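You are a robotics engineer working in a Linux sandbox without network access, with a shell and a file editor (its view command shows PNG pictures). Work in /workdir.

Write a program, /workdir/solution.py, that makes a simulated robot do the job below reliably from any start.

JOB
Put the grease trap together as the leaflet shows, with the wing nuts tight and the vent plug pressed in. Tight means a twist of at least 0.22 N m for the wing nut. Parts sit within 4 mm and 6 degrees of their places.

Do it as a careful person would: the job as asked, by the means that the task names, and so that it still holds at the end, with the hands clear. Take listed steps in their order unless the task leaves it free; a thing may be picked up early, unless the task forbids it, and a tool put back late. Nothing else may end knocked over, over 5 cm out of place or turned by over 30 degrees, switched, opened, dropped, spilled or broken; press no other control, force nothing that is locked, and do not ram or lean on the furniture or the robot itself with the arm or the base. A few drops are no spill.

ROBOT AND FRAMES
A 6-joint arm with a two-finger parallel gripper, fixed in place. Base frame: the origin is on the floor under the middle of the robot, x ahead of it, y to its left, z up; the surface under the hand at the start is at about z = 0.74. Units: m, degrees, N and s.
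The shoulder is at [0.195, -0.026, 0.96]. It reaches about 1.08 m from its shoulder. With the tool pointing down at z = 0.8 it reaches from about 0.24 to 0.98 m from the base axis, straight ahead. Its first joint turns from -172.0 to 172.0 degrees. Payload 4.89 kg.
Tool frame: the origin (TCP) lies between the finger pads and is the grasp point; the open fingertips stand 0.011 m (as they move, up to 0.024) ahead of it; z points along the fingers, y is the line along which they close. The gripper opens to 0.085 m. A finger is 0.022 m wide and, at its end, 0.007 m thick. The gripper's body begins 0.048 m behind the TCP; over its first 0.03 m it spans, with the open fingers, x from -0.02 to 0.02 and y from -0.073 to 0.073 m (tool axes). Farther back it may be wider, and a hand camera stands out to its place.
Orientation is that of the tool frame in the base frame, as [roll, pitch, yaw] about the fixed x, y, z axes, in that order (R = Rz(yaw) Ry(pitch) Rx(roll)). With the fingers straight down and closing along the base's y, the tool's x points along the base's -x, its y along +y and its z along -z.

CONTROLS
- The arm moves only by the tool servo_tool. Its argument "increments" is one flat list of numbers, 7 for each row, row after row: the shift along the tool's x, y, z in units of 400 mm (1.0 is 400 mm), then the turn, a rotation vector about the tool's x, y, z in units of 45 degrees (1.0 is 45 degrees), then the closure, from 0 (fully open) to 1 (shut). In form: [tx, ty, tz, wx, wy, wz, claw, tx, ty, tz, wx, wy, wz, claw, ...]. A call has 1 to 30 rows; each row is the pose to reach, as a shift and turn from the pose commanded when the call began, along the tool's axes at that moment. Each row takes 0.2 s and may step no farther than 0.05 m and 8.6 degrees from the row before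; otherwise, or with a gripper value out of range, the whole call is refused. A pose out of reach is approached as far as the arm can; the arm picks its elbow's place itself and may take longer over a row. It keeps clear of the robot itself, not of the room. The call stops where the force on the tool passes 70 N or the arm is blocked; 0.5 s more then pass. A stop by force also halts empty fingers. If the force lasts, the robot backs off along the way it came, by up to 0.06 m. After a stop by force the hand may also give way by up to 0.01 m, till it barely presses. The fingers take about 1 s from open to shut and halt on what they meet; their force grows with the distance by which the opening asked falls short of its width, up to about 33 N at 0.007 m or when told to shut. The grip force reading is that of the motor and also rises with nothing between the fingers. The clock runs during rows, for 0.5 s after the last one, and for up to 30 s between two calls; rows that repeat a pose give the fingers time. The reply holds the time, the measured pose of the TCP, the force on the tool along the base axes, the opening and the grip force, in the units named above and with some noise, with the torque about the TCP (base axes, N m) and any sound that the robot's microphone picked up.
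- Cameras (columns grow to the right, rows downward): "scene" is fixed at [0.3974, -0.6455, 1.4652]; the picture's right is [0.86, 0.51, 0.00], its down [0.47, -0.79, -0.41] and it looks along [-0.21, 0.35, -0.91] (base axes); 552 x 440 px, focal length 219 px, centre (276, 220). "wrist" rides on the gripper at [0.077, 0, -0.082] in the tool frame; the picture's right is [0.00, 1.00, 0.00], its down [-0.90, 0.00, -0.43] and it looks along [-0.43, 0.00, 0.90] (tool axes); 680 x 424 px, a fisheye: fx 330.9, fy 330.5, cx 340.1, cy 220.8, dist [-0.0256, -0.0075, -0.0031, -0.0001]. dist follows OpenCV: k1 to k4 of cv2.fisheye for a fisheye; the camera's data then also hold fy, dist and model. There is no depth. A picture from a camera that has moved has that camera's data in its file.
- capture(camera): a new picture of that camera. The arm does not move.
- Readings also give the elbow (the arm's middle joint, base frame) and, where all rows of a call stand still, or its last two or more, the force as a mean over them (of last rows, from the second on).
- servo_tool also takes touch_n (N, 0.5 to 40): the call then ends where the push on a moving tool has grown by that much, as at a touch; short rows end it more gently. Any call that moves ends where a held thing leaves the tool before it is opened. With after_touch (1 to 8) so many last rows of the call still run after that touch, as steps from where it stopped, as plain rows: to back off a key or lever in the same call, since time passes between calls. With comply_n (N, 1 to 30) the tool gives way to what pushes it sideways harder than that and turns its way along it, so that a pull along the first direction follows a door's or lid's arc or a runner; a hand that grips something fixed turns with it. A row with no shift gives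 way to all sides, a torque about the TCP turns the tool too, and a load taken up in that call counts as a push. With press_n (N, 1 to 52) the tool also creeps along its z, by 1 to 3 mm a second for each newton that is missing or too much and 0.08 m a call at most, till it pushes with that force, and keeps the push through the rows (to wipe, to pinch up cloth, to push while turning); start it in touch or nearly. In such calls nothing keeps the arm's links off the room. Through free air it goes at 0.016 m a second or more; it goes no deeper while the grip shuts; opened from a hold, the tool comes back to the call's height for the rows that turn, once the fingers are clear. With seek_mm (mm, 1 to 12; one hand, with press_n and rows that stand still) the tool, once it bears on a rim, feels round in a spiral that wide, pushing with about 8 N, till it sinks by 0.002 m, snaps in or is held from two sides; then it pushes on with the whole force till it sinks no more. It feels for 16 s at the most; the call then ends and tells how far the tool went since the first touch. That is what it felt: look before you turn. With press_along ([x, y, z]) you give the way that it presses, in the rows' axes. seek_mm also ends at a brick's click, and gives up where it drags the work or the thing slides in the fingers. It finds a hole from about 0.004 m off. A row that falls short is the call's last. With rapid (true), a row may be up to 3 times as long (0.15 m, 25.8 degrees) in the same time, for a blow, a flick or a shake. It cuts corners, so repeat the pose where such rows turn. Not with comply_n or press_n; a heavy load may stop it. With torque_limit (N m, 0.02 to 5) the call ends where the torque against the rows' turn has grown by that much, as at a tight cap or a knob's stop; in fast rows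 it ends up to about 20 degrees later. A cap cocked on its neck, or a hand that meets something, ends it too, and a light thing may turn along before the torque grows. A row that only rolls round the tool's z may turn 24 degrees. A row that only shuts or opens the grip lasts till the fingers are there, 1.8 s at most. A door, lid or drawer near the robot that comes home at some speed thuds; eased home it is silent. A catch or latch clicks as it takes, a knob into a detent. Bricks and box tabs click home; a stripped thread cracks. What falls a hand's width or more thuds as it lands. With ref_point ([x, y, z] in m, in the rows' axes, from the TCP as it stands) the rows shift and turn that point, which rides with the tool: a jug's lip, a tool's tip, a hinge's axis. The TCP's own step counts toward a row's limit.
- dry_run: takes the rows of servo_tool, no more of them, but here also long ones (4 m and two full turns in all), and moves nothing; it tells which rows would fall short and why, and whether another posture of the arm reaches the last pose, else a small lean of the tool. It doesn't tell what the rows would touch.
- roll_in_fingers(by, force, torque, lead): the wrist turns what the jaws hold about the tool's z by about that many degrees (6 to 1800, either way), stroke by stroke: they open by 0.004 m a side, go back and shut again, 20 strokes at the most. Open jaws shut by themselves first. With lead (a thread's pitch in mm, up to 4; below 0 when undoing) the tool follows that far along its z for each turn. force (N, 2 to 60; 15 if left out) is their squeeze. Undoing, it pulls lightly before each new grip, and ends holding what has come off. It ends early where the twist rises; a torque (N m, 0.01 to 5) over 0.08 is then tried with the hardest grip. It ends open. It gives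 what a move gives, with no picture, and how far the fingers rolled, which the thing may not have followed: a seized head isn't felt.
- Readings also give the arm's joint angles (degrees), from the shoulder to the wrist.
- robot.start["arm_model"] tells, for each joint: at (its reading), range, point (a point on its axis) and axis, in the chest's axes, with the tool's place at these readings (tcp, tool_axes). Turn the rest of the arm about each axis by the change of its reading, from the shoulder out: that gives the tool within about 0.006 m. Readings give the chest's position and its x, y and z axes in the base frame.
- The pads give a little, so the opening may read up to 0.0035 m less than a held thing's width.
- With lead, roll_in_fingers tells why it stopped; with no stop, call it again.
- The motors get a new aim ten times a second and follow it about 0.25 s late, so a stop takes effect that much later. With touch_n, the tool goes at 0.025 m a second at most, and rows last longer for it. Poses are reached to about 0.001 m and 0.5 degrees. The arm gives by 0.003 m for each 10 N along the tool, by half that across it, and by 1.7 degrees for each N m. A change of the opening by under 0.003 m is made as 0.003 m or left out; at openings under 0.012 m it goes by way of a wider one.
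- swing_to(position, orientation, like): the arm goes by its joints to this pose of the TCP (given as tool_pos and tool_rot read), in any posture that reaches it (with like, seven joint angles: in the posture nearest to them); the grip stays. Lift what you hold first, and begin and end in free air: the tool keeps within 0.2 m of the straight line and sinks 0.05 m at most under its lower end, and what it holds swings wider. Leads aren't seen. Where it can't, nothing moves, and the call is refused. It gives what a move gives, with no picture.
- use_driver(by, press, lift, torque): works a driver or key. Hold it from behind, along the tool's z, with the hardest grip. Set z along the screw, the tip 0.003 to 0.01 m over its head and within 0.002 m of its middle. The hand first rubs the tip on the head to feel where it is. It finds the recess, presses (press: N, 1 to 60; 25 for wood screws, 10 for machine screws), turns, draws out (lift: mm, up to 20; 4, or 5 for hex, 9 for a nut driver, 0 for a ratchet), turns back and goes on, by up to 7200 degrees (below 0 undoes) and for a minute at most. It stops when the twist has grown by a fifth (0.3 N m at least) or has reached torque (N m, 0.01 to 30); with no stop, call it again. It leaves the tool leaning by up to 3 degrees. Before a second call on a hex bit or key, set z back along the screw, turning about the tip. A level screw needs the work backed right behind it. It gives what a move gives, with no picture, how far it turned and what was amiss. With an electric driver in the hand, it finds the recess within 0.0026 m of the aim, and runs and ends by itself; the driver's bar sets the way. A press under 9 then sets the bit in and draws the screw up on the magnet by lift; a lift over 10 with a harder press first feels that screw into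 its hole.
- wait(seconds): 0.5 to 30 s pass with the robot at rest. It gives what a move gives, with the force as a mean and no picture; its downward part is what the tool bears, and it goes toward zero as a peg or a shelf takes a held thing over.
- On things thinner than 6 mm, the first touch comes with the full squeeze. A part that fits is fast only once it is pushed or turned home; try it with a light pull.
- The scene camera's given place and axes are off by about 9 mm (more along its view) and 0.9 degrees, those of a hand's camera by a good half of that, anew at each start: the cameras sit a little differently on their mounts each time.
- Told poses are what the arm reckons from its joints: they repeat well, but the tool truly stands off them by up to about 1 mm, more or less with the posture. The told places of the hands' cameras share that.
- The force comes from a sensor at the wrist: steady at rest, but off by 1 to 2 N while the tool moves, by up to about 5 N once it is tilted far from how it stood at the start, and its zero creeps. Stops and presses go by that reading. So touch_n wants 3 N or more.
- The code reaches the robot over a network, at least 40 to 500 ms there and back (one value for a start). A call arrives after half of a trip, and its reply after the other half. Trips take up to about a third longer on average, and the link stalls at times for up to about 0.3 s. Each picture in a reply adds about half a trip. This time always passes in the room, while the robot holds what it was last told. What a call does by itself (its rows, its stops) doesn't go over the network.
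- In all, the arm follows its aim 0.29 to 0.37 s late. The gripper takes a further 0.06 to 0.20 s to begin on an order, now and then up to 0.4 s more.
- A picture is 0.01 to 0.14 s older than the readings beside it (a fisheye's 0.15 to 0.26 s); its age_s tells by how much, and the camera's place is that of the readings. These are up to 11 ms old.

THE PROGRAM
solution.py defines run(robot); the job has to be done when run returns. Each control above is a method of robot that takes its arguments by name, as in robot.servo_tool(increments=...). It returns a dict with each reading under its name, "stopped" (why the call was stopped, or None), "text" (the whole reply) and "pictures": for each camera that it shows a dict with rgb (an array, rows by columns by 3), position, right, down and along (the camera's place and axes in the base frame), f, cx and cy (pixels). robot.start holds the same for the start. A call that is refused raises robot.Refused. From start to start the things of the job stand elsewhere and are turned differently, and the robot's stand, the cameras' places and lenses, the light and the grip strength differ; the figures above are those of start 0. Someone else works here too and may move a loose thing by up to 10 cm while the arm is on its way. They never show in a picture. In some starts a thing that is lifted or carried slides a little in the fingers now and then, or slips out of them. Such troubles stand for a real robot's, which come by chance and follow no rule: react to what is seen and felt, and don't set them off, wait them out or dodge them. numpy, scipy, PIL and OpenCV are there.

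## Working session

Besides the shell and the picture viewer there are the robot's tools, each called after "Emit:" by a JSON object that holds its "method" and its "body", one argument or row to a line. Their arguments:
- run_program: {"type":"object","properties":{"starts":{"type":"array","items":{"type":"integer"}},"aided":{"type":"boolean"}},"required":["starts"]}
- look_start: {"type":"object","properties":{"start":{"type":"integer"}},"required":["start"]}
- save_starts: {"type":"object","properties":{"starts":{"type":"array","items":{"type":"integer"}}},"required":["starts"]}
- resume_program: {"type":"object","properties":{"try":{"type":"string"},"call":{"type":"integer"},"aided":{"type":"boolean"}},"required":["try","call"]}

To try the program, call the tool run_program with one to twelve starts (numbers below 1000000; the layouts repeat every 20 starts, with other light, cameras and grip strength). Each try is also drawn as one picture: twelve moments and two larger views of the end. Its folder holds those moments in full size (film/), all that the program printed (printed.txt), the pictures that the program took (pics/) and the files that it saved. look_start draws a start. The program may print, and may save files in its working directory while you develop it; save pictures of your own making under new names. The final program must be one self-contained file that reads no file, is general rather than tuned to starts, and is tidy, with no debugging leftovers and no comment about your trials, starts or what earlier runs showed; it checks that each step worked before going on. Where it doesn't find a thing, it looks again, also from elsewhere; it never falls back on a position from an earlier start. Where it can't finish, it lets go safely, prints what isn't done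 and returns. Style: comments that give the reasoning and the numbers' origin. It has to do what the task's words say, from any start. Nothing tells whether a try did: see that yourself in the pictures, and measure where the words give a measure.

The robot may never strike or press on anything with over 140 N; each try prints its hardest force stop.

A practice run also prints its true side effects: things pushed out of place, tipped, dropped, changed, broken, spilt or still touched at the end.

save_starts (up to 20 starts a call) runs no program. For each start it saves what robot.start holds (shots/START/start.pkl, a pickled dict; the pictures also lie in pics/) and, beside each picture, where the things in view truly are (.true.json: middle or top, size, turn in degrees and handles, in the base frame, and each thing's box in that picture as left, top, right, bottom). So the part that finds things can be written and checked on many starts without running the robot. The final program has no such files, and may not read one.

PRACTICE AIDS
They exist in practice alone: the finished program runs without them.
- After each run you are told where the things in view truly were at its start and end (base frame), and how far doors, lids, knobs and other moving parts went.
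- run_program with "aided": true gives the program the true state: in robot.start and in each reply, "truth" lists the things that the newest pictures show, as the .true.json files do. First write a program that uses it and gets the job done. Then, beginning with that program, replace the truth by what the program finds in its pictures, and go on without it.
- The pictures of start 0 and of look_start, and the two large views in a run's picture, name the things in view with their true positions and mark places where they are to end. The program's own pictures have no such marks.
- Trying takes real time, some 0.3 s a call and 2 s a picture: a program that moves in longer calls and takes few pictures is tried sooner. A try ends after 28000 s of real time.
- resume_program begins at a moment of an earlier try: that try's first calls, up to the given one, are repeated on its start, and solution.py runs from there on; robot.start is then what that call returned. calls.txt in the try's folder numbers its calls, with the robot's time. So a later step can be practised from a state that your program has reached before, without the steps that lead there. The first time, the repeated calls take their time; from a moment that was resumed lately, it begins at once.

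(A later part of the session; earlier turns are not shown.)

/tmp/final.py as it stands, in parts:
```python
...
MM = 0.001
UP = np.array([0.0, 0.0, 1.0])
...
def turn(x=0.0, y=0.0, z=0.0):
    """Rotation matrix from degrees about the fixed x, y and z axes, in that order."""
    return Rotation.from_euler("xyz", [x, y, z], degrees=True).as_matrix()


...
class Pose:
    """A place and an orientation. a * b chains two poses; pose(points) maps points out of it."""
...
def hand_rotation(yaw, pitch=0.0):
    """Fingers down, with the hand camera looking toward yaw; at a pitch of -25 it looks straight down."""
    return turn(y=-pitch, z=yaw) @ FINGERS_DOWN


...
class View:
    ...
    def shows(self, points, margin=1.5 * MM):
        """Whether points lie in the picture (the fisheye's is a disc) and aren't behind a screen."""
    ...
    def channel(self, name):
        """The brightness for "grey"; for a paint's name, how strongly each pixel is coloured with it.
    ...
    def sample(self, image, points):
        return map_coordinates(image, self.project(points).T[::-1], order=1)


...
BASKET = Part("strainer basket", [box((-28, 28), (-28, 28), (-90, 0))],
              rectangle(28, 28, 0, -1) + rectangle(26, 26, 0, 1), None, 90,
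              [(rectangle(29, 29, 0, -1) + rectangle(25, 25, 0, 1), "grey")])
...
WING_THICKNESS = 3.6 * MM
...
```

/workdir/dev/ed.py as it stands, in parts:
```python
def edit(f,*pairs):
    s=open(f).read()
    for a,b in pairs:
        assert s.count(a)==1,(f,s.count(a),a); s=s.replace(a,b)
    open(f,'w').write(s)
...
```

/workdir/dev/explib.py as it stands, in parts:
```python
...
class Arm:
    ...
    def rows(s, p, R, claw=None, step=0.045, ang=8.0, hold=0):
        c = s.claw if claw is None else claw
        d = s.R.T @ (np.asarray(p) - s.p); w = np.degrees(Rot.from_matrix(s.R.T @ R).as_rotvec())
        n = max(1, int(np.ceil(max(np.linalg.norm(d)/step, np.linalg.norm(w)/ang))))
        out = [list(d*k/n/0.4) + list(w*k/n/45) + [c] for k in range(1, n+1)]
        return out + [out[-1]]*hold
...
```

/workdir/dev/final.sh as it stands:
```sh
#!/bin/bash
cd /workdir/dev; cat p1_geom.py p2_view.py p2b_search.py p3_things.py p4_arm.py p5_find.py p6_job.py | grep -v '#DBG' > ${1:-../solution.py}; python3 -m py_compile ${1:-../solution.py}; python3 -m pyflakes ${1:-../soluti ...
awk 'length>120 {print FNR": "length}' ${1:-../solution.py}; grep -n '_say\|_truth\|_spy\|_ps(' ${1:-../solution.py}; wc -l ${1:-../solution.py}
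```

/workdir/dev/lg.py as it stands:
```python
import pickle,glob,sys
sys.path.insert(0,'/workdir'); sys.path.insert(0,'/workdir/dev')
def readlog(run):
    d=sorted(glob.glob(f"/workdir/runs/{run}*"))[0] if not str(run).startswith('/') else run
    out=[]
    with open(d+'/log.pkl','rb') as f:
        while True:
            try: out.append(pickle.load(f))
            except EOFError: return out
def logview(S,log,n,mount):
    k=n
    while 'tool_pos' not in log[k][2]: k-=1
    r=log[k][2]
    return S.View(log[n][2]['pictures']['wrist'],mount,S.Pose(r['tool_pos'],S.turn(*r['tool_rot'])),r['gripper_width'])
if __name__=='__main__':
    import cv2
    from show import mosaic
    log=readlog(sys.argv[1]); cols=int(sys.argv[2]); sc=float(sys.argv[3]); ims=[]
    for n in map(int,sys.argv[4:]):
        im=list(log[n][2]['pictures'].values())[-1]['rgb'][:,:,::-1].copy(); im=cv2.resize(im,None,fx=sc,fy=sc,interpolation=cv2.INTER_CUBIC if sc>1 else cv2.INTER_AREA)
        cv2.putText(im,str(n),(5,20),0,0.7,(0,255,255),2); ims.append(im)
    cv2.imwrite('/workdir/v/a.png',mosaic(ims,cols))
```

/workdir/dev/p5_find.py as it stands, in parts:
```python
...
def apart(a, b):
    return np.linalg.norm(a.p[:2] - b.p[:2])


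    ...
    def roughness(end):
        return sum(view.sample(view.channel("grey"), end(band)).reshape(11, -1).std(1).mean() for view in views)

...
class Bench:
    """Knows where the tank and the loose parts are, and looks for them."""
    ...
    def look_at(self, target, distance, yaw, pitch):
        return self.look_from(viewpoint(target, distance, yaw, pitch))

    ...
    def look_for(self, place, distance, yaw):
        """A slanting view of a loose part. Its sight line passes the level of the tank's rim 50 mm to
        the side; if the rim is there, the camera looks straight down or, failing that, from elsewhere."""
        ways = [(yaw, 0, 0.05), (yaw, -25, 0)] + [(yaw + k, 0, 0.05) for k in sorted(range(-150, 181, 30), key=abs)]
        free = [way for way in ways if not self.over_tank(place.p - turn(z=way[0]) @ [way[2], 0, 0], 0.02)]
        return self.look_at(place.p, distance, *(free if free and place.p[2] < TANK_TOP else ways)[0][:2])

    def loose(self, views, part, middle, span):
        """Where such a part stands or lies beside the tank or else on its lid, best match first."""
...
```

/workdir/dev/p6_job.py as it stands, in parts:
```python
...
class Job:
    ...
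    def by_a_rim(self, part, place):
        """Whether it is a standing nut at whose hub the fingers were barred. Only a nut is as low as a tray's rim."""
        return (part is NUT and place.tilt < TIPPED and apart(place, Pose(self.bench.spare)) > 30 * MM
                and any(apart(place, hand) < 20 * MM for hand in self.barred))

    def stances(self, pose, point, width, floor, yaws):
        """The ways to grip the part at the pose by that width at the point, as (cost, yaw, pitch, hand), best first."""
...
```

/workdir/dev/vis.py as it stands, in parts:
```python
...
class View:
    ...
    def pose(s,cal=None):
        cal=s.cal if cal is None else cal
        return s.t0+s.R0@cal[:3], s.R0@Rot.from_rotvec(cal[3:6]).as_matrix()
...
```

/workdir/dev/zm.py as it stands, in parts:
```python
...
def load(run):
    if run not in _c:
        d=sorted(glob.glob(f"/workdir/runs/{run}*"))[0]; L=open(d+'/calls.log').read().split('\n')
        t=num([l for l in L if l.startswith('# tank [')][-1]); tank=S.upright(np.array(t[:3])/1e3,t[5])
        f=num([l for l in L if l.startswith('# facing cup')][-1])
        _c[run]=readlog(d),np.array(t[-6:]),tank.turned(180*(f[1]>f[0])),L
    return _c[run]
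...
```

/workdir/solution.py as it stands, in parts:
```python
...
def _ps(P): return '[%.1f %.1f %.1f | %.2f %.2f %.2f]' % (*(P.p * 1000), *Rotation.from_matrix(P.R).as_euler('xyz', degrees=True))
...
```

```bash
cd /workdir/dev; for s in 258 261; do echo == $s; awk '/DROP/{f=1} f' ../runs/035_start$s/calls.log | cut -c1-250 | head -90; done
```

```text
== 258
# DROP strainer basket 6 22 [85.8 163.1 142.0 | 0.02 0.13 96.17]
# TROUBLE the arm was stopped: the held thing left the tool
91 t247.9 r2  p[0.5984, -0.3701, 0.9993] [-179.9, 0.1, 123.1] F[-0.29, -0.66, 0.12] M0.0 w0.0699 g0.0 j10.6 
92 t249.0 r1  p[0.5984, -0.3701, 0.9993] [-179.9, 0.1, 123.1] F[-0.2, -0.8, 0.1] M0.0 w0.0699 g0.0 j10.6 
# plan strainer basket cost 24.4 tilt 0 j6 11
93 t253.8 r17  p[0.577, -0.3823, 0.965] [-180.0, -0.3, -147.0] F[-0.05, -0.17, 0.09] M0.0 w0.0853 g0.0 j-81.4 
94 capture wrist real310 
# matches strainer basket [('[530.6 -437.2 772.3 | 101.12 0.43 90.65]', (0.92), 195)]
# mouth 12.3 98.2
95 t259.8 r19  p[0.5291, -0.4347, 0.8582] [179.8, -0.1, 123.1] F[-0.18, -0.58, -0.35] M0.0 w0.0853 g0.1 j1.9 
96 capture wrist real316 
# matches strainer basket [('[530.8 -436.5 771.8 | 100.87 -0.56 90.39]', (0.86), 485)]
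# mouth 21.4 106.5
# aside cost 11.4  [530.8 -436.5 771.8 | 100.87 -0.56 90.39] [529.2 -436.6 784.2 | 180.00 -30.00 -179.61] [0.0 0.0 0.0 | 180.00 60.00 180.00] tilt after 11
#    truth-est [ 1. -0.  0.] yaw 1 tilt 79 est tilt 101
97 t268.4 r19  p[0.5296, -0.4361, 0.9999] [-179.8, -30.0, -179.9] F[-0.4, 0.25, -0.07] M0.01 w0.0724 g0.1 j-43.0 
98 t275.3 r30 {'touch_n': 5} p[0.5292, -0.4368, 0.9116] [-179.8, -30.0, -179.9] F[-0.6, 0.5, 0.8] M0.07 w0.0721 g0.1 j-43.0 
99 t282.2 r30 {'touch_n': 5} p[0.5291, -0.4368, 0.8215] [-179.8, -30.0, -179.9] F[-0.8, 0.8, 0.1] M0.06 w0.0721 g0.1 j-43.0 
100 t283.7 r3 {'touch_n': 5} p[0.5293, -0.4368, 0.8139] [-179.8, -30.0, -179.9] F[-0.6, 0.1, 0.5] M0.0 w0.0721 g0.0 j-43.0 
101 t285.2 r3  p[0.5293, -0.4368, 0.8139] [-179.8, -30.0, -179.9] F[-0.71, 0.18, 0.38] M0.02 w0.0721 g0.0 j-43.0 
102 t288.4 r11 {'touch_n': 5} p[0.5292, -0.4368, 0.7842] [-179.8, -30.0, -179.9] F[-1.0, -0.1, 0.2] M0.0 w0.0721 g0.1 j-43.0 
103 t290.2 r2  p[0.5293, -0.4368, 0.7843] [-179.8, -30.0, -179.9] F[-0.81, 0.03, 0.43] M0.02 w0.0559 g30.1 j-43.0 
104 t293.1 r10  p[0.5291, -0.4366, 0.8141] [-179.8, -29.9, -179.9] F[-0.29, 0.26, -0.96] M0.02 w0.0559 g30.9 j-43.1 
105 t298.7 r23  p[0.5439, -0.4435, 1.0003] [-180.0, 59.7, 180.0] F[1.68, 0.19, -1.22] M-0.04 w0.0559 g30.6 j-58.9 
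106 t305.6 r30 {'touch_n': 5} p[0.5429, -0.4435, 0.9121] [-180.0, 59.8, 180.0] F[1.7, -0.2, -1.0] M0.04 w0.0559 g30.6 j-59.0 
107 t312.1 r28 {'touch_n': 5} p[0.5436, -0.4435, 0.8361] [-179.7, 59.9, -179.8] F[2.2, -0.3, 0.6] M0.01 w0.0559 g30.6 j-58.9 stopped in row 28: TOUCH
108 t313.8 r2  p[0.5436, -0.4434, 0.8362] [-179.7, 59.9, -179.8] F[1.96, -0.03, 0.28] M-0.02 w0.0724 g0.1 j-58.9 
109 t316.4 r8  p[0.5438, -0.4433, 1.0001] [-179.7, 59.9, -179.8] F[1.85, -0.07, -0.58] M-0.02 w0.0724 g0.1 j-58.9 
# plan strainer basket cost 4.4 tilt 0 j6 36
110 t320.4 r13  p[0.5327, -0.4437, 0.966] [179.8, 0.1, -179.3] F[-0.12, -0.01, 0.17] M-0.02 w0.0853 g0.0 j-55.8 
111 capture wrist real365 
# matches strainer basket [('[562.3 -424.5 777.4 | 86.85 -3.55 87.49]', (0.74), 290)]
112 t326.0 r17  p[0.5562, -0.442, 0.9203] [-179.8, 0.1, 90.8] F[-0.07, -0.25, -0.1] M0.02 w0.0853 g0.0 j36.0 
113 capture wrist real371 
# matches strainer basket [('[510.9 -376.8 771.5 | 90.16 -16.80 177.39]', (0.44), 580)]
114 t333.1 r20  p[0.7898, 0.0131, 1.0877] [179.9, -5.2, 156.8] F[-0.05, 0.04, -0.4] M-0.02 w0.0853 g0.1 j13.2 
115 capture wrist real379 
116 t337.8 r17  p[0.7886, 0.0163, 1.0879] [179.9, -5.0, -113.1] F[-0.59, -0.25, 0.09] M-0.03 w0.0853 g0.0 j-74.5 
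117 capture wrist real383 
# matches strainer basket [('[986.1 -161.7 754.4 | 116.12 -4.10 157.23]', (0.51), 474)]
118 t345.4 r21  p[0.5531, -0.5382, 1.0882] [-179.9, -4.9, 156.7] F[-0.46, -0.09, -0.24] M0.01 w0.0853 g0.0 j-33.8 
119 capture wrist real391 
120 t350.1 r17  p[0.55, -0.5401, 1.0879] [179.8, -5.0, 66.8] F[0.05, 0.04, -0.55] M-0.01 w0.0853 g0.1 j53.3 
121 capture wrist real395 
# matches strainer basket [('[565.7 -430.4 783.5 | 91.76 12.52 88.47]', (0.68), 580)]
122 t357.0 r17  p[0.5534, -0.0814, 1.0876] [-180.0, -4.9, 156.7] F[-0.12, -0.06, 0.01] M-0.02 w0.0853 g0.0 j-1.5 
123 capture wrist real404 
124 t361.7 r17  p[0.552, -0.0778, 1.0876] [-179.8, -5.2, -113.3] F[0.1, -0.28, -0.32] M-0.04 w0.0853 g0.0 j-88.8 
125 capture wrist real408 
# matches strainer basket [('[283.1 -23.6 786.9 | 83.63 17.14 174.18]', (0.48), 292)]
126 t368.3 r17  p[0.4586, -0.302, 1.088] [179.8, -5.1, 156.8] F[-0.27, -0.12, -0.19] M0.01 w0.0853 g0.0 j-28.2 
127 capture wrist real415 
128 t373.0 r17  p[0.4559, -0.303, 1.0885] [-179.8, -4.9, 66.7] F[-0.27, 0.06, -0.16] M-0.04 w0.0853 g0.1 j58.1 
129 capture wrist real419 
# matches strainer basket [('[538.1 -450.2 833.6 | 0.00 0.00 88.38]', (0.86), 175), ('[515.1 -449.5 833.5 | 0.00 0.00 87.86]', (0.44), 188), ('[177.3 -453.6 763.7 | 90.12 -2.84 -89.62]', (0.56), 433), ('[600.7 -403.3 777.6 | 79.52 12.01 87.24]', (0.4
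# plan strainer basket cost 4.4 tilt 0 j6 37
130 t379.0 r19  p[0.513, -0.449, 0.9647] [-180.0, 0.1, 178.4] F[-0.19, -0.39, 0.06] M-0.02 w0.0853 g0.1 j-55.3 
131 capture wrist real426 
# matches strainer basket [('[562.2 -421.5 780.7 | 88.69 -0.95 87.34]', (0.74), 290)]
132 t384.8 r17  p[0.5379, -0.4471, 0.9201] [179.9, 0.0, 88.7] F[-0.07, 0.05, -0.16] M0.01 w0.0853 g0.1 j36.4 
133 capture wrist real431 
# matches strainer basket [('[574.0 -464.4 773.1 | 86.61 1.97 88.30]', (0.42), 580)]
134 t391.4 r15  p[0.7358, -0.2902, 1.0879] [-180.0, -5.1, 156.8] F[-0.26, 0.02, 0.18] M-0.03 w0.0853 g0.1 j-10.3 
135 capture wrist real438 
136 t396.1 r17  p[0.7343, -0.2869, 1.088] [180.0, -4.8, -113.1] F[-0.22, 0.05, -0.17] M-0.02 w0.0853 g0.1 j-98.9 
137 capture wrist real442 
# matches strainer basket [('[872.7 -432.8 773.7 | 84.40 -11.75 -4.90]', (0.62), 580)]
# TROUBLE search budget
# FAILED strainer basket search budget
138 t400.8 r5  p[0.7343, -0.2869, 1.088] [180.0, -4.8, -113.1] F[-0.26, 0.01, -0.11] M-0.01 w0.0853 g0.1 j-98.9 
== 261
# DROP strainer basket 8 21 [87.9 193.3 142.0 | -0.04 -0.14 124.79]
# TROUBLE the arm was stopped: the held thing left the tool
100 t263.3 r2  p[0.2796, -0.6733, 0.9994] [-180.0, -0.1, 100.2] F[-0.79, 0.08, 0.05] M0.02 w0.0708 g0.0 j-3.0 
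101 t264.4 r1  p[0.2796, -0.6733, 0.9994] [-180.0, -0.1, 100.2] F[-0.7, 0.0, 0.1] M0.01 w0.0708 g0.0 j-3.0 
# plan strainer basket cost 24.0 tilt 0 j6 -3
102 t269.2 r17  p[0.2564, -0.6793, 0.9654] [179.8, -0.1, -169.9] F[-0.06, -0.05, -0.02] M0.03 w0.0852 g0.1 j-94.8 
103 capture wrist real334 
# matches strainer basket [('[189.1 -648.2 839.5 | 0.00 0.00 82.42]', (0.44), 108), ('[190.8 -584.3 767.6 | 89.80 0.11 172.64]', (0.91), 290), ('[218.8 -765.5 763.2 | 88.96 -2.01 -127.87]', (0.52), 290), ('[154.0 -641.4 778.1 | 78.03 2.00 -128.64]', 
# mouth 10.4 32.8
104 t274.3 r19  p[0.1918, -0.5813, 0.8604] [178.4, 0.2, 100.5] F[2.74, 3.78, 15.22] M0.12 w0.0859 g1.0 j-11.4 
105 capture wrist real339 
# matches strainer basket [('[191.1 -584.3 767.6 | 89.86 0.66 172.64]', (0.89), 580), ('[182.6 -647.2 771.5 | 86.19 0.09 -7.35]', (0.49), 580), ('[176.1 -700.9 768.0 | 89.94 -0.50 -7.23]', (0.59), 499), ('[191.1 -584.3 767.6 | 89.86 0.66 172.64]', (0
# mouth 13.4 45.5
# mouth 13.4 45.5
# aside cost 58.0  [191.1 -584.3 767.6 | 89.86 0.66 172.64] [190.4 -590.0 779.9 | 180.00 10.00 82.64] [0.0 0.0 0.0 | 180.00 -60.00 180.00] tilt after 20
#    truth-est [ 1.  1. -0.] yaw -36 tilt 90 est tilt 90
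106 t279.8 r13  p[0.1921, -0.59, 0.9933] [-178.7, 10.1, 82.6] F[-0.64, -0.06, -0.04] M0.03 w0.0725 g0.1 j8.2 
107 t286.7 r30 {'touch_n': 5} p[0.1905, -0.5902, 0.906] [-179.8, 10.3, 82.9] F[-0.2, 0.3, 0.3] M0.03 w0.0725 g0.0 j7.3 
108 t293.5 r30 {'touch_n': 5} p[0.19, -0.5906, 0.8247] [180.0, 10.2, 82.9] F[-0.8, 0.4, 0.8] M0.05 w0.0725 g1.1 j7.2 stopped in row 30: TOUCH
# TROUBLE the hand has no room over the strainer basket
109 t298.2 r19  p[0.1903, -0.5896, 1.0001] [-179.8, 10.3, 82.9] F[-1.0, 0.1, 0.1] M0.03 w0.0725 g0.0 j7.3 
# plan strainer basket cost 32.8 tilt 10 j6 -87
110 t300.8 r7  p[0.1984, -0.5317, 0.9583] [-179.8, 0.2, 82.6] F[-0.62, 0.55, 0.28] M0.03 w0.0852 g0.1 j8.0 
111 capture wrist real355 
# matches strainer basket [('[180.8 -591.3 831.8 | 0.00 0.00 82.11]', (0.44), 108), ('[193.5 -608.7 837.2 | 0.00 0.00 82.50]', (0.56), 108), ('[179.0 -673.3 767.1 | 89.48 0.03 -7.52]', (0.81), 290), ('[190.1 -556.1 766.5 | 92.69 -7.56 173.19]', (0.54
# mouth 11.8 4.0
112 t305.6 r17  p[0.1591, -0.5802, 0.9124] [-179.9, -0.3, 172.7] F[-0.97, 0.23, 0.52] M0.03 w0.0852 g0.1 j-86.0 
113 capture wrist real360 
# matches strainer basket [('[191.0 -584.0 766.7 | 90.58 0.42 172.56]', (0.79), 571), ('[183.3 -644.6 767.2 | 89.75 -0.57 -7.13]', (0.53), 580), ('[155.0 -640.9 768.1 | 90.18 -0.40 -96.91]', (0.46), 538), ('[191.0 -584.0 766.7 | 90.58 0.42 172.56]', 
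# mouth 11.8 32.1
# mouth 11.8 32.1
# aside cost 76.8  [191.0 -584.0 766.7 | 90.58 0.42 172.56] [191.1 -584.0 776.4 | 180.00 40.00 82.56] [0.0 0.0 0.0 | 180.00 -40.00 150.00] tilt after 11
#    truth-est [ 1.  1. -1.] yaw -36 tilt 90 est tilt 91
114 t312.8 r22  p[0.1913, -0.5833, 1.0005] [179.9, 39.8, 82.4] F[-0.52, 0.17, 0.62] M0.08 w0.0725 g0.1 j7.7 
115 t319.7 r30 {'touch_n': 5} p[0.1911, -0.5837, 0.9118] [179.9, 39.8, 82.4] F[-0.6, -0.3, 0.7] M0.08 w0.0725 g0.1 j7.6 
116 t325.2 r30 {'touch_n': 5} p[0.1909, -0.5844, 0.8488] [179.8, 39.7, 82.2] F[0.1, -1.6, 0.9] M-0.09 w0.0725 g0.1 j7.7 stopped in row 24: TOUCH
# TROUBLE the hand has no room over the strainer basket
117 t329.5 r17  p[0.191, -0.5835, 1.0003] [179.9, 39.8, 82.4] F[0.2, 0.1, -0.2] M0.0 w0.0725 g0.0 j7.6 
# plan strainer basket cost 33.0 tilt 10 j6 -87
118 t332.9 r10  p[0.1981, -0.5308, 0.9588] [-179.9, 0.0, 82.5] F[-0.02, -0.2, 0.14] M0.02 w0.0852 g0.1 j7.9 
119 capture wrist real378 
# matches strainer basket [('[193.3 -609.2 836.7 | 0.00 0.00 82.45]', (0.57), 108), ('[178.6 -674.2 766.7 | 88.67 0.36 -7.42]', (0.83), 290), ('[157.9 -629.0 782.0 | 89.06 2.74 -97.99]', (0.53), 276), ('[179.3 -645.8 766.1 | 93.31 7.39 -7.08]', (0.54
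# mouth 11.9 4.5
120 t337.7 r17  p[0.1586, -0.5807, 0.9116] [-179.9, 0.2, 172.4] F[-0.93, 0.19, 0.04] M0.02 w0.0852 g0.0 j-86.0 
121 capture wrist real382 
# matches strainer basket [('[190.7 -584.1 766.8 | 90.50 0.22 172.82]', (0.81), 573), ('[183.4 -644.1 765.7 | 92.50 -0.22 -6.67]', (0.48), 580), ('[155.0 -641.2 768.0 | 90.18 -0.96 -97.31]', (0.43), 540), ('[190.7 -584.1 766.8 | 90.50 0.22 172.82]', 
# mouth 9.7 29.6
# mouth 9.7 29.6
# aside cost 88.4  [190.7 -584.1 766.8 | 90.50 0.22 172.82] [190.0 -589.9 779.2 | 180.00 10.00 82.82] [0.0 0.0 0.0 | 180.00 -60.00 180.00] tilt after 20
#    truth-est [ 1.  1. -0.] yaw -36 tilt 90 est tilt 90
122 t344.8 r21  p[0.1902, -0.5895, 0.9997] [-180.0, 9.8, 83.1] F[-0.59, 0.21, -0.11] M0.03 w0.0725 g0.2 j7.0 
123 t351.7 r30 {'touch_n': 5} p[0.1901, -0.5899, 0.9119] [-180.0, 9.8, 83.1] F[-0.4, 0.1, 0.5] M0.03 w0.0725 g0.1 j7.0 
124 t358.7 r30 {'touch_n': 5} p[0.1896, -0.5904, 0.824] [179.7, 9.8, 83.1] F[-0.5, 1.9, 3.9] M0.09 w0.0727 g1.3 j6.7 
125 t360.0 r5 {'touch_n': 5} p[0.1892, -0.5906, 0.8238] [179.4, 10.1, 83.1] F[-1.3, 0.3, 2.6] M0.05 w0.0725 g0.2 j6.5 stopped in row 3: TOUCH
# TROUBLE the hand has no room over the strainer basket
126 t364.7 r19  p[0.1903, -0.5901, 1.0001] [179.9, 10.2, 82.7] F[0.3, -0.5, -0.1] M-0.01 w0.0725 g0.2 j7.3 
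# plan strainer basket cost 32.5 tilt 10 j6 -87
127 t367.5 r7  p[0.1974, -0.5317, 0.9584] [-180.0, 0.1, 82.7] F[-0.4, -0.22, 0.14] M0.03 w0.0852 g0.2 j7.6 
128 capture wrist real404 
# matches strainer basket [('[178.9 -673.4 767.5 | 89.57 0.18 -7.56]', (0.81), 290), ('[157.5 -629.8 781.6 | 88.66 2.67 -98.05]', (0.55), 278), ('[189.4 -563.4 760.7 | 91.02 -7.09 172.47]', (0.51), 290)]
# mouth 11.4 4.2
129 t372.3 r17  p[0.1587, -0.5801, 0.9136] [179.8, -0.1, 172.8] F[-0.42, -0.11, 0.26] M0.04 w0.0852 g0.1 j-86.3 
130 capture wrist real409 
# matches strainer basket [('[190.9 -584.2 767.0 | 90.42 0.01 172.54]', (0.77), 573), ('[194.4 -555.4 767.3 | 90.28 0.08 172.76]', (0.51), 580), ('[154.9 -640.6 768.8 | 89.93 0.06 -97.01]', (0.47), 540), ('[179.2 -673.4 767.6 | 89.60 -0.01 -7.45]', (
# mouth 10.9 28.5
# mouth 28.5 10.9
# aside cost 106.7  [190.9 -584.2 767.0 | 90.42 0.01 172.54] [190.9 -584.1 776.6 | 180.00 40.00 82.54] [0.0 0.0 0.0 | 180.00 -40.00 150.00] tilt after 10
#    truth-est [ 1.  1. -0.] yaw -36 tilt 90 est tilt 90
131 t379.6 r22  p[0.1912, -0.5839, 0.9998] [179.9, 39.9, 82.6] F[-0.13, -0.19, 0.63] M0.02 w0.0725 g0.0 j7.4 
132 t386.5 r30 {'touch_n': 5} p[0.1907, -0.5844, 0.9124] [179.9, 39.9, 82.6] F[0.3, -0.2, 0.5] M0.01 w0.0725 g0.0 j7.3 
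133 t392.1 r30 {'touch_n': 5} p[0.1908, -0.585, 0.848] [179.4, 39.9, 82.1] F[0.3, -0.5, 0.7] M-0.01 w0.0725 g0.0 j7.7 stopped in row 24: TOUCH
# TROUBLE the hand has no room over the strainer basket
134 t396.4 r17  p[0.1905, -0.5843, 1.0] [-179.8, 40.1, 82.6] F[-0.1, -0.1, 0.6] M0.02 w0.0725 g0.1 j7.4 
# plan strainer basket cost 32.3 tilt 10 j6 -87
135 t399.8 r10  p[0.1973, -0.5316, 0.9589] [-179.7, 0.0, 82.7] F[-0.18, -0.47, 0.34] M0.01 w0.0852 g0.0 j7.8 
136 capture wrist real428 
# matches strainer basket [('[193.6 -608.0 838.5 | 0.00 0.00 82.84]', (0.62), 108), ('[194.9 -592.1 834.1 | 0.00 0.00 82.55]', (0.48), 108), ('[179.3 -672.8 768.3 | 89.40 0.22 -7.24]', (0.86), 290), ('[157.9 -628.9 782.8 | 88.89 2.87 -97.85]', (0.53)
# mouth 11.6 4.6
137 t404.6 r17  p[0.1593, -0.5798, 0.9139] [179.8, 0.0, 172.5] F[-0.63, -0.06, 0.4] M0.03 w0.0852 g0.0 j-85.9 
138 capture wrist real432 
# matches strainer basket [('[190.7 -584.2 766.7 | 90.68 -0.02 172.64]', (0.78), 573), ('[193.9 -560.4 767.4 | 89.74 0.19 172.61]', (0.54), 580), ('[190.7 -584.3 766.5 | 90.82 -0.01 172.60]', (0.79), 573), ('[244.2 -652.4 768.2 | 90.10 0.44 82.86]', 
# mouth 12.0 31.1
# mouth 12.0 31.2
# aside cost 119.5  [190.7 -584.3 766.5 | 90.82 -0.01 172.60] [190.0 -590.0 778.9 | 180.00 10.00 82.60] [0.0 0.0 0.0 | 180.00 -60.00 180.00] tilt after 21
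#    truth-est [ 1.  1. -0.] yaw -36 tilt 90 est tilt 91
139 t411.6 r21  p[0.1899, -0.5896, 1.0] [179.9, 10.1, 82.6] F[-0.74, 0.11, -0.02] M0.03 w0.0725 g0.1 j7.4 
140 t418.5 r30 {'touch_n': 5} p[0.1902, -0.5899, 0.9121] [179.9, 10.1, 82.6] F[-0.1, -0.1, 0.6] M0.03 w0.0725 g0.0 j7.4 
141 t425.6 r30 {'touch_n': 5} p[0.1899, -0.5904, 0.8243] [179.8, 10.1, 82.6] F[-1.3, 0.2, 1.0] M0.06 w0.0725 g0.5 j7.4 stopped in row 30: TOUCH
# TROUBLE the hand has no room over the strainer basket
142 t430.3 r19  p[0.1903, -0.59, 1.0002] [179.9, 10.1, 82.6] F[-0.4, 0.7, -0.2] M0.01 w0.0725 g0.0 j7.4 
```

```bash
cd /workdir/dev; python3 lg.py 035_start258 2 1.0 94 96 111 113; cp ../v/a.png ../v/b.png; python3 lg.py 035_start261 2 1.0 103 105 111 113
```

```text
(no output)
```

View /workdir/v/b.png

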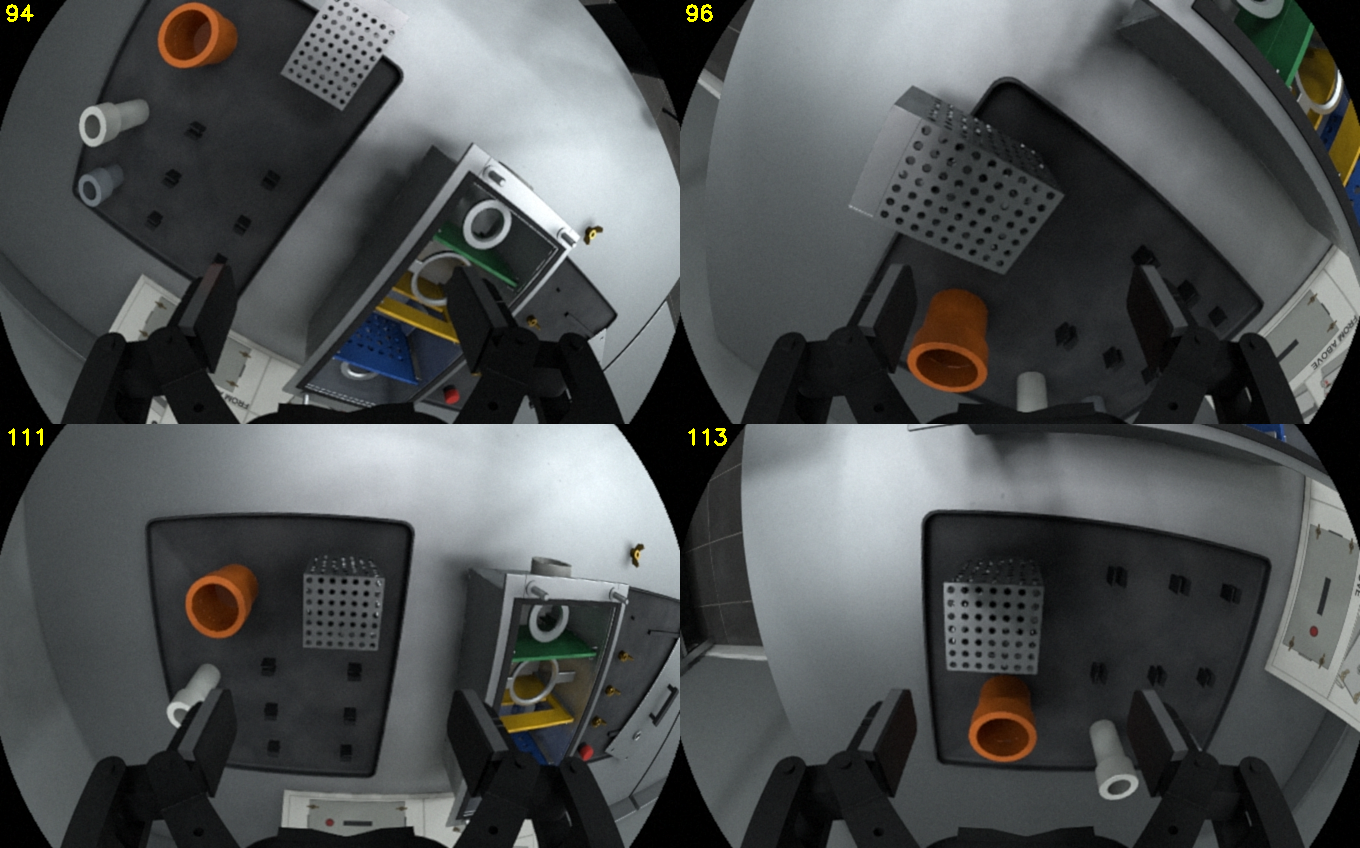

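View /workdir/v/a.png

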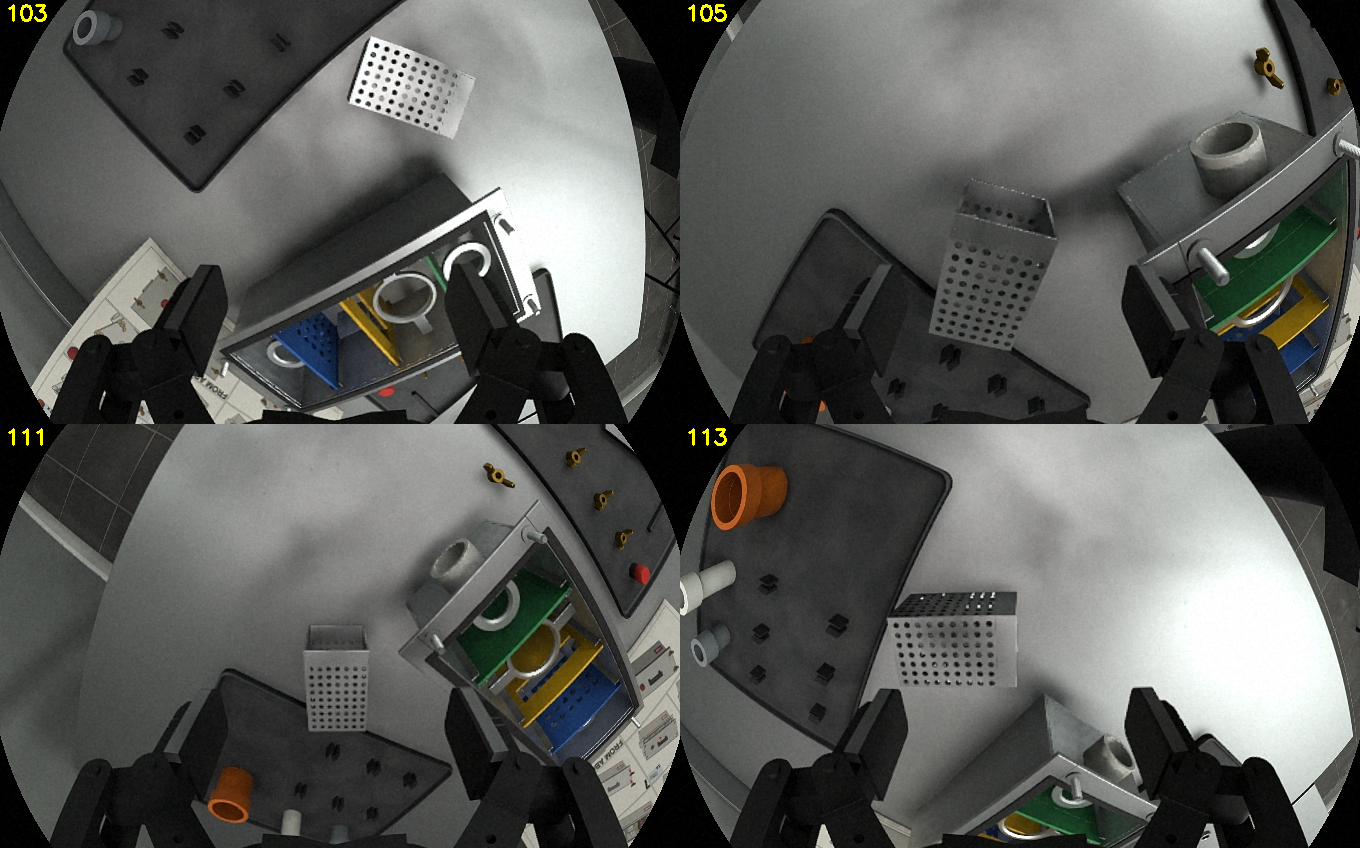

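```bash
cd /workdir/dev; grep -n "def mouth_first" -A12 p5_find.py; grep -n "look_for(" p*.py; grep -n "def look_for" -A8 p5_find.py; grep -n "def approach" -A24 p6_job.py; grep -n "def plan_aside" -A36 p6_job.py
```

```text
78:def mouth_first(views, pose):
79-    """A lying basket has the same outline either way round, but by its mouth its side has no holes."""
80-    band = np.array([(x, 28, z) for z in range(-13, -2) for x in range(-22, 23)]) * MM
81-
82-    def roughness(end):
83-        return sum(view.sample(view.channel("grey"), end(band)).reshape(11, -1).std(1).mean() for view in views)
84-
85-    _say('mouth', round(roughness(pose), 1), round(roughness(pose * Pose(-UP * BASKET.height, turn(y=180))), 1))  #DBG
86-    return min(pose, pose * Pose(-UP * BASKET.height, turn(y=180)), key=roughness)
87-
88-
89-def baffle_in_hand(view, part, guess, standing=False):
90-    """A held baffle shows edge-on, as a strip down the picture from the near bottom corner to the far top one.
p5_find.py:315:    def look_for(self, place, distance, yaw):
p6_job.py:96:            far = bench.look_for(place, 1.07 - place.p[2], bench.outward(pose.yaw + 90))
p6_job.py:99:                side = bench.look_for(seen or place, 1.02 - place.p[2], bench.outward(pose.yaw))
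315:    def look_for(self, place, distance, yaw):
316-        """A slanting view of a loose part. Its sight line passes the level of the tank's rim 50 mm to
317-        the side; if the rim is there, the camera looks straight down or, failing that, from elsewhere."""
318-        ways = [(yaw, 0, 0.05), (yaw, -25, 0)] + [(yaw + k, 0, 0.05) for k in sorted(range(-150, 181, 30), key=abs)]
319-        free = [way for way in ways if not self.over_tank(place.p - turn(z=way[0]) @ [way[2], 0, 0], 0.02)]
320-        return self.look_at(place.p, distance, *(free if free and place.p[2] < TANK_TOP else ways)[0][:2])
321-
322-    def loose(self, views, part, middle, span):
323-        """Where such a part stands or lies beside the tank or else on its lid, best match first."""
89:    def approach(self, part, seat):
90-        """Brings the open fingers over the part. It is measured from two views at right angles, the
91-        second from just over it; they agree only if it hasn't been moved in between."""
92-        arm, bench = self.arm, self.bench
93-        for attempt in range(TRIES):
94-            place = bench.place_of(part)
95-            pose, grasp, _ = self.plan(part, upright(place.p, place.yaw), seat)
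96-            far = bench.look_for(place, 1.07 - place.p[2], bench.outward(pose.yaw + 90))
97-            seen = bench.sight([far], part, place)
98-            if attempt or not seen or self.lies_badly(part, seen, seat):      # one view may mistake how it lies
99-                side = bench.look_for(seen or place, 1.02 - place.p[2], bench.outward(pose.yaw))
100-                seen = bench.sight([far, side], part, seen or place)
101-                if seen and self.lies_badly(part, seen, seat):
102-                    self.set_aside(part, seen)
103-                    continue
104-            if not seen:
105-                if lying := bench.in_tank(part, place):
106-                    self.set_aside(part, lying)
107-                continue
108-            pose, grasp, turned_seat = self.hover(part, seen, seat)
109-            near = arm.look()
110-            pose = fit_edges([far, near], part, pose, part.leeway, ROUGH).pose
111-            _c = fit_edges([near], part, pose, (0,) * 6, (2,)); _say('near', _ps(seen), _ps(pose), 0, 0, round(_c.support, 2), _c.count); _truth(part, pose)  #DBG
112-            if part is LID:      # its long edges would fit anywhere along them, so it is known by its vent
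113-                agrees = facing([near], pose, VENT)
146:    def plan_aside(self, part, pose):
147-        """The least awkward way to take a part that lies badly and to set it on the spare spot: the
148-        hand's pose for the first, its rotation for the second, and the width between the fingers. To stand
149-        a part up, the hand leans one way and then the other. With no room for that, the part is first laid
150-        down in a better direction, and a small one may be fetched there by any side."""
151-        spare, fallen, width = self.bench.spare, pose.tilt > TIPPED, 2 * part.size
152-        if part is BASKET and abs(pose.R[2, 0]) > 0.1:      # propped along one side, it needs the whole opening
153-            width = FULL_OPENING - 16 * MM
154-        floor = np.clip(pose(part.corners)[:, 2].min(), TABLE, TRAY)
155-        if pose.p[2] > TANK_TOP - 45 * MM and self.bench.over_tank(pose.p):
156-            floor = ON_LID if self.bench.closed() else BAFFLE_TOPS
157-        if self.by_a_rim(part, pose):      # its wings stand at least 5 mm over the rim, so one is pinched flat
158-            width, floor = WING_THICKNESS, max(floor, TRAY_RIM - 2 * MM)
159-            takes = [way for x in (-13, 13) for way in
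160-                     self.stances(pose, pose(np.array([x, 0, 9]) * MM), width, floor, pose.yaw + np.array([0, 180]))]
161-        else:
162-            yaws = pose.yaw + np.arange(90, 450, 180 if fallen else 15)
163-            takes = self.stances(pose, pose(UP * part.grip_z), width, floor, yaws)
164-        puts = self.stances(pose, spare + UP * (part.height + part.grip_z), width, TRAY, range(0, 360, 30))
165-        best_yaw = next(yaw for _, yaw, pitch, _ in puts if pitch == -50)
166-        ways = []
167-        for cost, _, _, hand in takes:
168-            stands = upright_pitch(hand.inverse() * pose)
169-            ways += [(cost + more + 15 * ((stands - lean) / part.tipping()) ** 4, hand, down.R)
170-                     for more, _, lean, down in puts]
171-            if fallen and abs(stands - 90) < 35:
172-                ways.append((cost + 60 + 0.1 * abs(stands - 90), hand, hand_rotation(best_yaw, stands - 90)))
173-        if not part.long and width > WING_THICKNESS and apart(pose, Pose(spare)) > 30 * MM:
174-            middle = pose(UP * (part.top - part.height) / 2)
175-            cost, _, pitch, hand = self.stances(pose, middle, width, floor, range(0, 360, 15))[0]
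176-            ways.append((cost + 80, hand, hand_rotation(best_yaw, pitch)))
177-        best = cheapest(ways); _say('aside', 'cost %.1f' % best[0], 'any' * (best is ways[-1]), _ps(pose), _ps(best[1]), _ps(Pose(R=best[2])), 'tilt after %.0f' % (Pose(R=best[2]) * best[1].inverse() * pose).tilt); _truth(part, pose)  #DBG
178-        return *cheapest(ways)[1:], width
179-
180-    def set_aside(self, part, pose):
181-        """Takes the part as it lies and sets it down on the spare spot, to be taken anew from there."""
182-        arm, bench = self.arm, self.bench
```

```bash
cd /workdir/dev; python3 - <<'E'
from ed import edit
edit('p5_find.py',
('''    """A lying basket has the same outline either way round, but by its mouth its side has no holes."""
''','''    """A lying basket has the same outline either way round, but by its mouth its side has no holes.
    An end that no view shows counts as halfway between plain and holed."""
'''),
('''        return sum(view.sample(view.channel("grey"), end(band)).reshape(11, -1).std(1).mean() for view in views)
''','''        seen = [view.sample(view.channel("grey"), end(band)).reshape(11, -1)
                for view in views if view.shows(end(band)).all()]
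        return np.mean([rows.std(1).mean() / (rows.mean() + 1) for rows in seen] or [0.1])
'''),
("round(roughness(pose), 1), round(roughness(pose * Pose(-UP * BASKET.height, turn(y=180))), 1))","round(roughness(pose), 3), round(roughness(pose * Pose(-UP * BASKET.height, turn(y=180))), 3))"),
('''    def look_for(self, place, distance, yaw):
        """A slanting view of a loose part. Its sight line passes the level of the tank's rim 50 mm to
        the side; if the rim is there, the camera looks straight down or, failing that, from elsewhere."""
''','''    def look_for(self, place, height, yaw):
        """A slanting view of a loose part, from about that height. Its sight line passes the level of the tank's rim
        50 mm to the side; if the rim is there, the camera looks straight down or, failing that, from elsewhere."""
'''),
('''        return self.look_at(place.p, distance, *(free if''','''        return self.look_at(place.p, height - place.p[2], *(free if'''))
edit('p6_job.py',
("bench.look_for(place, 1.07 - place.p[2], ","bench.look_for(place, 1.07, "),
("bench.look_for(seen or place, 1.02 - place.p[2], ","bench.look_for(seen or place, 1.02, "),
('''        down in a better direction, and a small one may be fetched there by any side."""''',
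 '''        down in a better direction. It may be fetched there by its middle or its foot, a small one by any side."""'''),
('''        if self.by_a_rim(part, pose):      # its wings stand at least 5 mm over the rim, so one is pinched flat
''','''        yaws = pose.yaw + np.arange(90, 450, 180 if fallen else 15)
        if self.by_a_rim(part, pose):      # its wings stand at least 5 mm over the rim, so one is pinched flat
'''),
('''            yaws = pose.yaw + np.arange(90, 450, 180 if fallen else 15)
            takes =''','''            takes ='''),
('''        if not part.long and width > WING_THICKNESS and apart(pose, Pose(spare)) > 30 * MM:
            middle = pose(UP * (part.top - part.height) / 2)
            cost, _, pitch, hand = self.stances(pose, middle, width, floor, range(0, 360, 15))[0]
            ways.append((cost + 80, hand, hand_rotation(best_yaw, pitch)))
''','''        middle, foot = pose(UP * (part.top - part.height) / 2), pose(UP * (15 * MM - part.height))
        if width > WING_THICKNESS and apart(Pose(middle), Pose(spare)) > 30 * MM:
            for point, sides in [(middle, yaws), (foot, yaws)] if part.long else [(middle, range(0, 360, 15))]:
                cost, _, pitch, hand = self.stances(pose, point, width, floor, sides)[0]
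                ways.append((cost + 80, hand, hand_rotation(best_yaw, pitch)))
'''))
E
./final.sh /tmp/final.py; ./build.sh x11.py; cat > t74.py <<'E'
from zm import *
from solution import *
import re
S._say=lambda *a:said.append(a)
# true pose of the lying basket (mouth, rpy) and the views that were taken of it
cases=[('028_start244',None,[(105,107),(113,115),(117,119),(121,123),(125,127),(133,135),(141,143),(145,147),(149,151),(149,153)],(450,-417)),
('034_start255',None,[(92,),(92,94),(108,110),(112,)],(393,-234)),('034_start258',None,[(106,),(106,108),(120,122),(124,),(124,126)],(579,-481)),
('035_start258',None,[(94,),(94,96)],(575,-437)),('035_start261',None,[(103,),(103,105),(111,),(111,113),(119,121),(128,130)],(184,-629))]
for run,_,pairs,p in cases:
    b=Bench(None); b.tank=load(run)[2]
    for ns in pairs:
        said=[]
        r=b.loose([view(run,n) for n in ns],BASKET,np.r_[p,0]/1e3,0.13)
        print(run,ns,[S._ps(x) for x in r][:1],[tuple(map(float,s[1:])) for s in said if s[0]=='mouth'][:1])
E
python3 t74.py
```

```text
1821 /tmp/final.py
028_start244 (105, 107) ['[452.5 -460.8 769.3 | 90.06 0.10 2.69]'] [(0.10499999672174454, 0.014000000432133675)]
028_start244 (113, 115) ['[452.5 -461.2 766.9 | 90.81 -0.58 2.44]'] [(0.06800000369548798, 0.0020000000949949026)]
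028_start244 (117, 119) ['[452.5 -456.0 773.8 | 90.64 -0.86 2.75]'] [(0.1, 0.014000000432133675)]
028_start244 (121, 123) ['[452.2 -462.7 768.2 | 88.71 -0.22 2.31]'] [(0.07100000232458115, 0.017000000923871994)]
028_start244 (125, 127) ['[452.2 -461.9 768.8 | 89.20 1.05 2.68]'] [(0.05000000074505806, 0.013000000268220901)]
028_start244 (133, 135) ['[453.8 -458.8 760.3 | 92.65 -1.26 2.49]'] [(0.00800000037997961, 0.06499999761581421)]
028_start244 (141, 143) ['[452.7 -463.2 767.6 | 88.47 -0.98 2.85]'] [(0.07900000363588333, 0.03400000184774399)]
028_start244 (145, 147) ['[452.5 -461.5 769.1 | 89.53 1.11 2.69]'] [(0.05700000002980232, 0.014999999664723873)]
028_start244 (149, 151) ['[451.9 -461.3 767.9 | 91.12 0.39 2.44]'] [(0.06800000369548798, 0.00800000037997961)]
028_start244 (149, 153) ['[451.5 -463.9 767.8 | 87.42 1.59 3.11]'] [(0.052000001072883606, 0.008999999612569809)]
034_start255 (92,) ['[350.0 -235.5 766.7 | 105.27 -0.51 -87.49]'] [(0.15399999916553497, 0.010999999940395355)]
034_start255 (92, 94) ['[349.7 -235.5 767.3 | 105.21 -0.40 -87.50]'] [(0.16200000047683716, 0.07900000363588333)]
034_start255 (108, 110) ['[348.6 -235.4 767.6 | 103.12 -0.68 -88.35]'] [(0.10499999672174454, 0.04899999871850014)]
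034_start255 (112,) ['[354.3 -235.5 775.3 | 88.12 -1.61 -89.33]'] [(0.17000000178813934, 0.164000004529953)]
034_start258 (106,) ['[589.7 -529.0 766.7 | 97.37 -12.78 15.30]'] [(0.14100000262260437, 0.05000000074505806)]
034_start258 (106, 108) ['[590.4 -524.6 780.9 | 90.12 -21.52 15.79]'] [(0.054999999701976776, 0.2919999957084656)]
034_start258 (120, 122) ['[588.3 -525.6 779.6 | 89.46 -17.26 15.82]'] [(0.024000000208616257, 0.10499999672174454)]
034_start258 (124,) ['[590.0 -524.0 781.3 | 89.95 -21.25 15.84]'] [(0.1469999998807907, 0.02199999988079071)]
034_start258 (124, 126) ['[565.6 -438.0 780.4 | 89.87 21.32 -164.19]'] [(0.1720000058412552, 0.20100000500679016)]
035_start258 (94,) [] [(0.13199999928474426, 0.1)]
035_start258 (94, 96) ['[442.4 -437.3 788.7 | 79.25 0.58 -89.60]'] [(0.1420000046491623, 0.07400000095367432)]
035_start261 (103,) ['[190.7 -582.6 767.9 | 86.64 -0.44 172.64]'] [(0.0560000017285347, 0.1469999998807907)]
035_start261 (103, 105) ['[191.1 -584.3 767.6 | 89.86 0.61 172.64]'] [(0.04899999871850014, 0.15700000524520874)]
035_start261 (111,) ['[190.5 -584.6 765.4 | 90.67 -0.46 172.28]'] [(0.03500000014901161, 0.1379999965429306)]
035_start261 (111, 113) ['[191.0 -584.0 766.7 | 90.59 0.42 172.58]'] [(0.04699999839067459, 0.15600000321865082)]
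035_start261 (119, 121) ['[190.7 -584.1 766.8 | 90.49 0.22 172.83]'] [(0.04100000113248825, 0.15199999511241913)]
035_start261 (128, 130) ['[190.9 -584.2 767.0 | 90.43 0.01 172.53]'] [(0.04800000041723251, 0.1550000011920929)]
```

```bash
cd /workdir/dev; cat > t75.py <<'E'
exec(open('t74.py').read().split('for run,_,pairs')[0])
mouth={'028_start244':(452,-461),'034_start255':(350,-235),'034_start258':(590,-525),'035_start258':(442,-437),'035_start261':(191,-584)}
cases[3]=('035_start258',None,[(94,),(94,96),(96,)],(487,-437))
band = np.array([(x, 28, z) for z in range(-13, -2) for x in range(-22, 23)]) * MM
def feats(views,end):
    seen=[v.sample(v.channel("grey"),end(band)).reshape(11,-1) for v in views if v.shows(end(band)).all()]
    if not seen: return [np.nan]*3
    return [np.mean([r.std(1).mean()/(r.mean()+1) for r in seen]),
            np.mean([np.abs(r[:,4:]-r[:,:-4]).mean()/(r.mean()+1) for r in seen]),
            np.mean([np.abs(r[:,8:]-2*r[:,4:-4]+r[:,:-8]).mean()/(r.mean()+1) for r in seen])]
for run,_,pairs,p in cases:
    b=Bench(None); b.tank=load(run)[2]
    for ns in pairs:
        said=[]; views=[view(run,n) for n in ns]
        r=b.loose(views,BASKET,np.r_[p,0]/1e3,0.13)
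        if not r: print(run,ns,'none'); continue
        ends=sorted([r[0],r[0]*Pose(-UP*BASKET.height,turn(y=180))],key=lambda e:np.linalg.norm(e.p[:2]*1e3-mouth[run]))
        print(run,ns,np.round(feats(views,ends[0]),3),np.round(feats(views,ends[1]),3))
E
python3 t75.py
```

```text
028_start244 (105, 107) [0.014 0.011 0.019] [0.115 0.123 0.222]
028_start244 (113, 115) [0.002 0.001 0.002] [0.068 0.116 0.23 ]
028_start244 (117, 119) [0.014 0.011 0.018] [0.054 0.045 0.075]
028_start244 (121, 123) [0.017 0.007 0.008] [0.071 0.103 0.206]
028_start244 (125, 127) [0.013 0.005 0.005] [0.05  0.082 0.162]
028_start244 (133, 135) [0.008 0.003 0.003] [0.065 0.101 0.202]
028_start244 (141, 143) [0.034 0.014 0.013] [0.079 0.101 0.195]
028_start244 (145, 147) [0.015 0.006 0.007] [0.057 0.097 0.192]
028_start244 (149, 151) [0.008 0.005 0.007] [0.053 0.077 0.149]
028_start244 (149, 153) [0.009 0.008 0.012] [0.078 0.065 0.107]
034_start255 (92,) [0.011 0.006 0.008] [0.154 0.272 0.538]
034_start255 (92, 94) [0.079 0.042 0.045] [0.162 0.283 0.563]
034_start255 (108, 110) [0.049 0.016 0.009] [0.105 0.12  0.235]
034_start255 (112,) [0.164 0.268 0.533] [0.17  0.275 0.544]
034_start258 (106,) [0.05  0.019 0.018] [0.141 0.203 0.398]
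034_start258 (106, 108) [0.055 0.023 0.029] [0.292 0.319 0.557]
034_start258 (120, 122) [0.024 0.012 0.012] [0.105 0.16  0.315]
034_start258 (124,) [0.022 0.016 0.023] [0.147 0.248 0.491]
034_start258 (124, 126) [0.201 0.1   0.068] [0.172 0.26  0.506]
035_start258 (94,) none
035_start258 (94, 96) [0.075 0.024 0.018] [0.141 0.243 0.485]
035_start258 (96,) none
035_start261 (103,) [0.056 0.026 0.028] [0.147 0.254 0.499]
035_start261 (103, 105) [0.049 0.033 0.043] [0.157 0.26  0.513]
035_start261 (111,) [0.035 0.02  0.026] [0.138 0.249 0.497]
035_start261 (111, 113) [0.047 0.021 0.025] [0.156 0.27  0.535]
035_start261 (119, 121) [0.041 0.02  0.026] [0.152 0.267 0.53 ]
035_start261 (128, 130) [0.048 0.022 0.027] [0.155 0.269 0.538]
```

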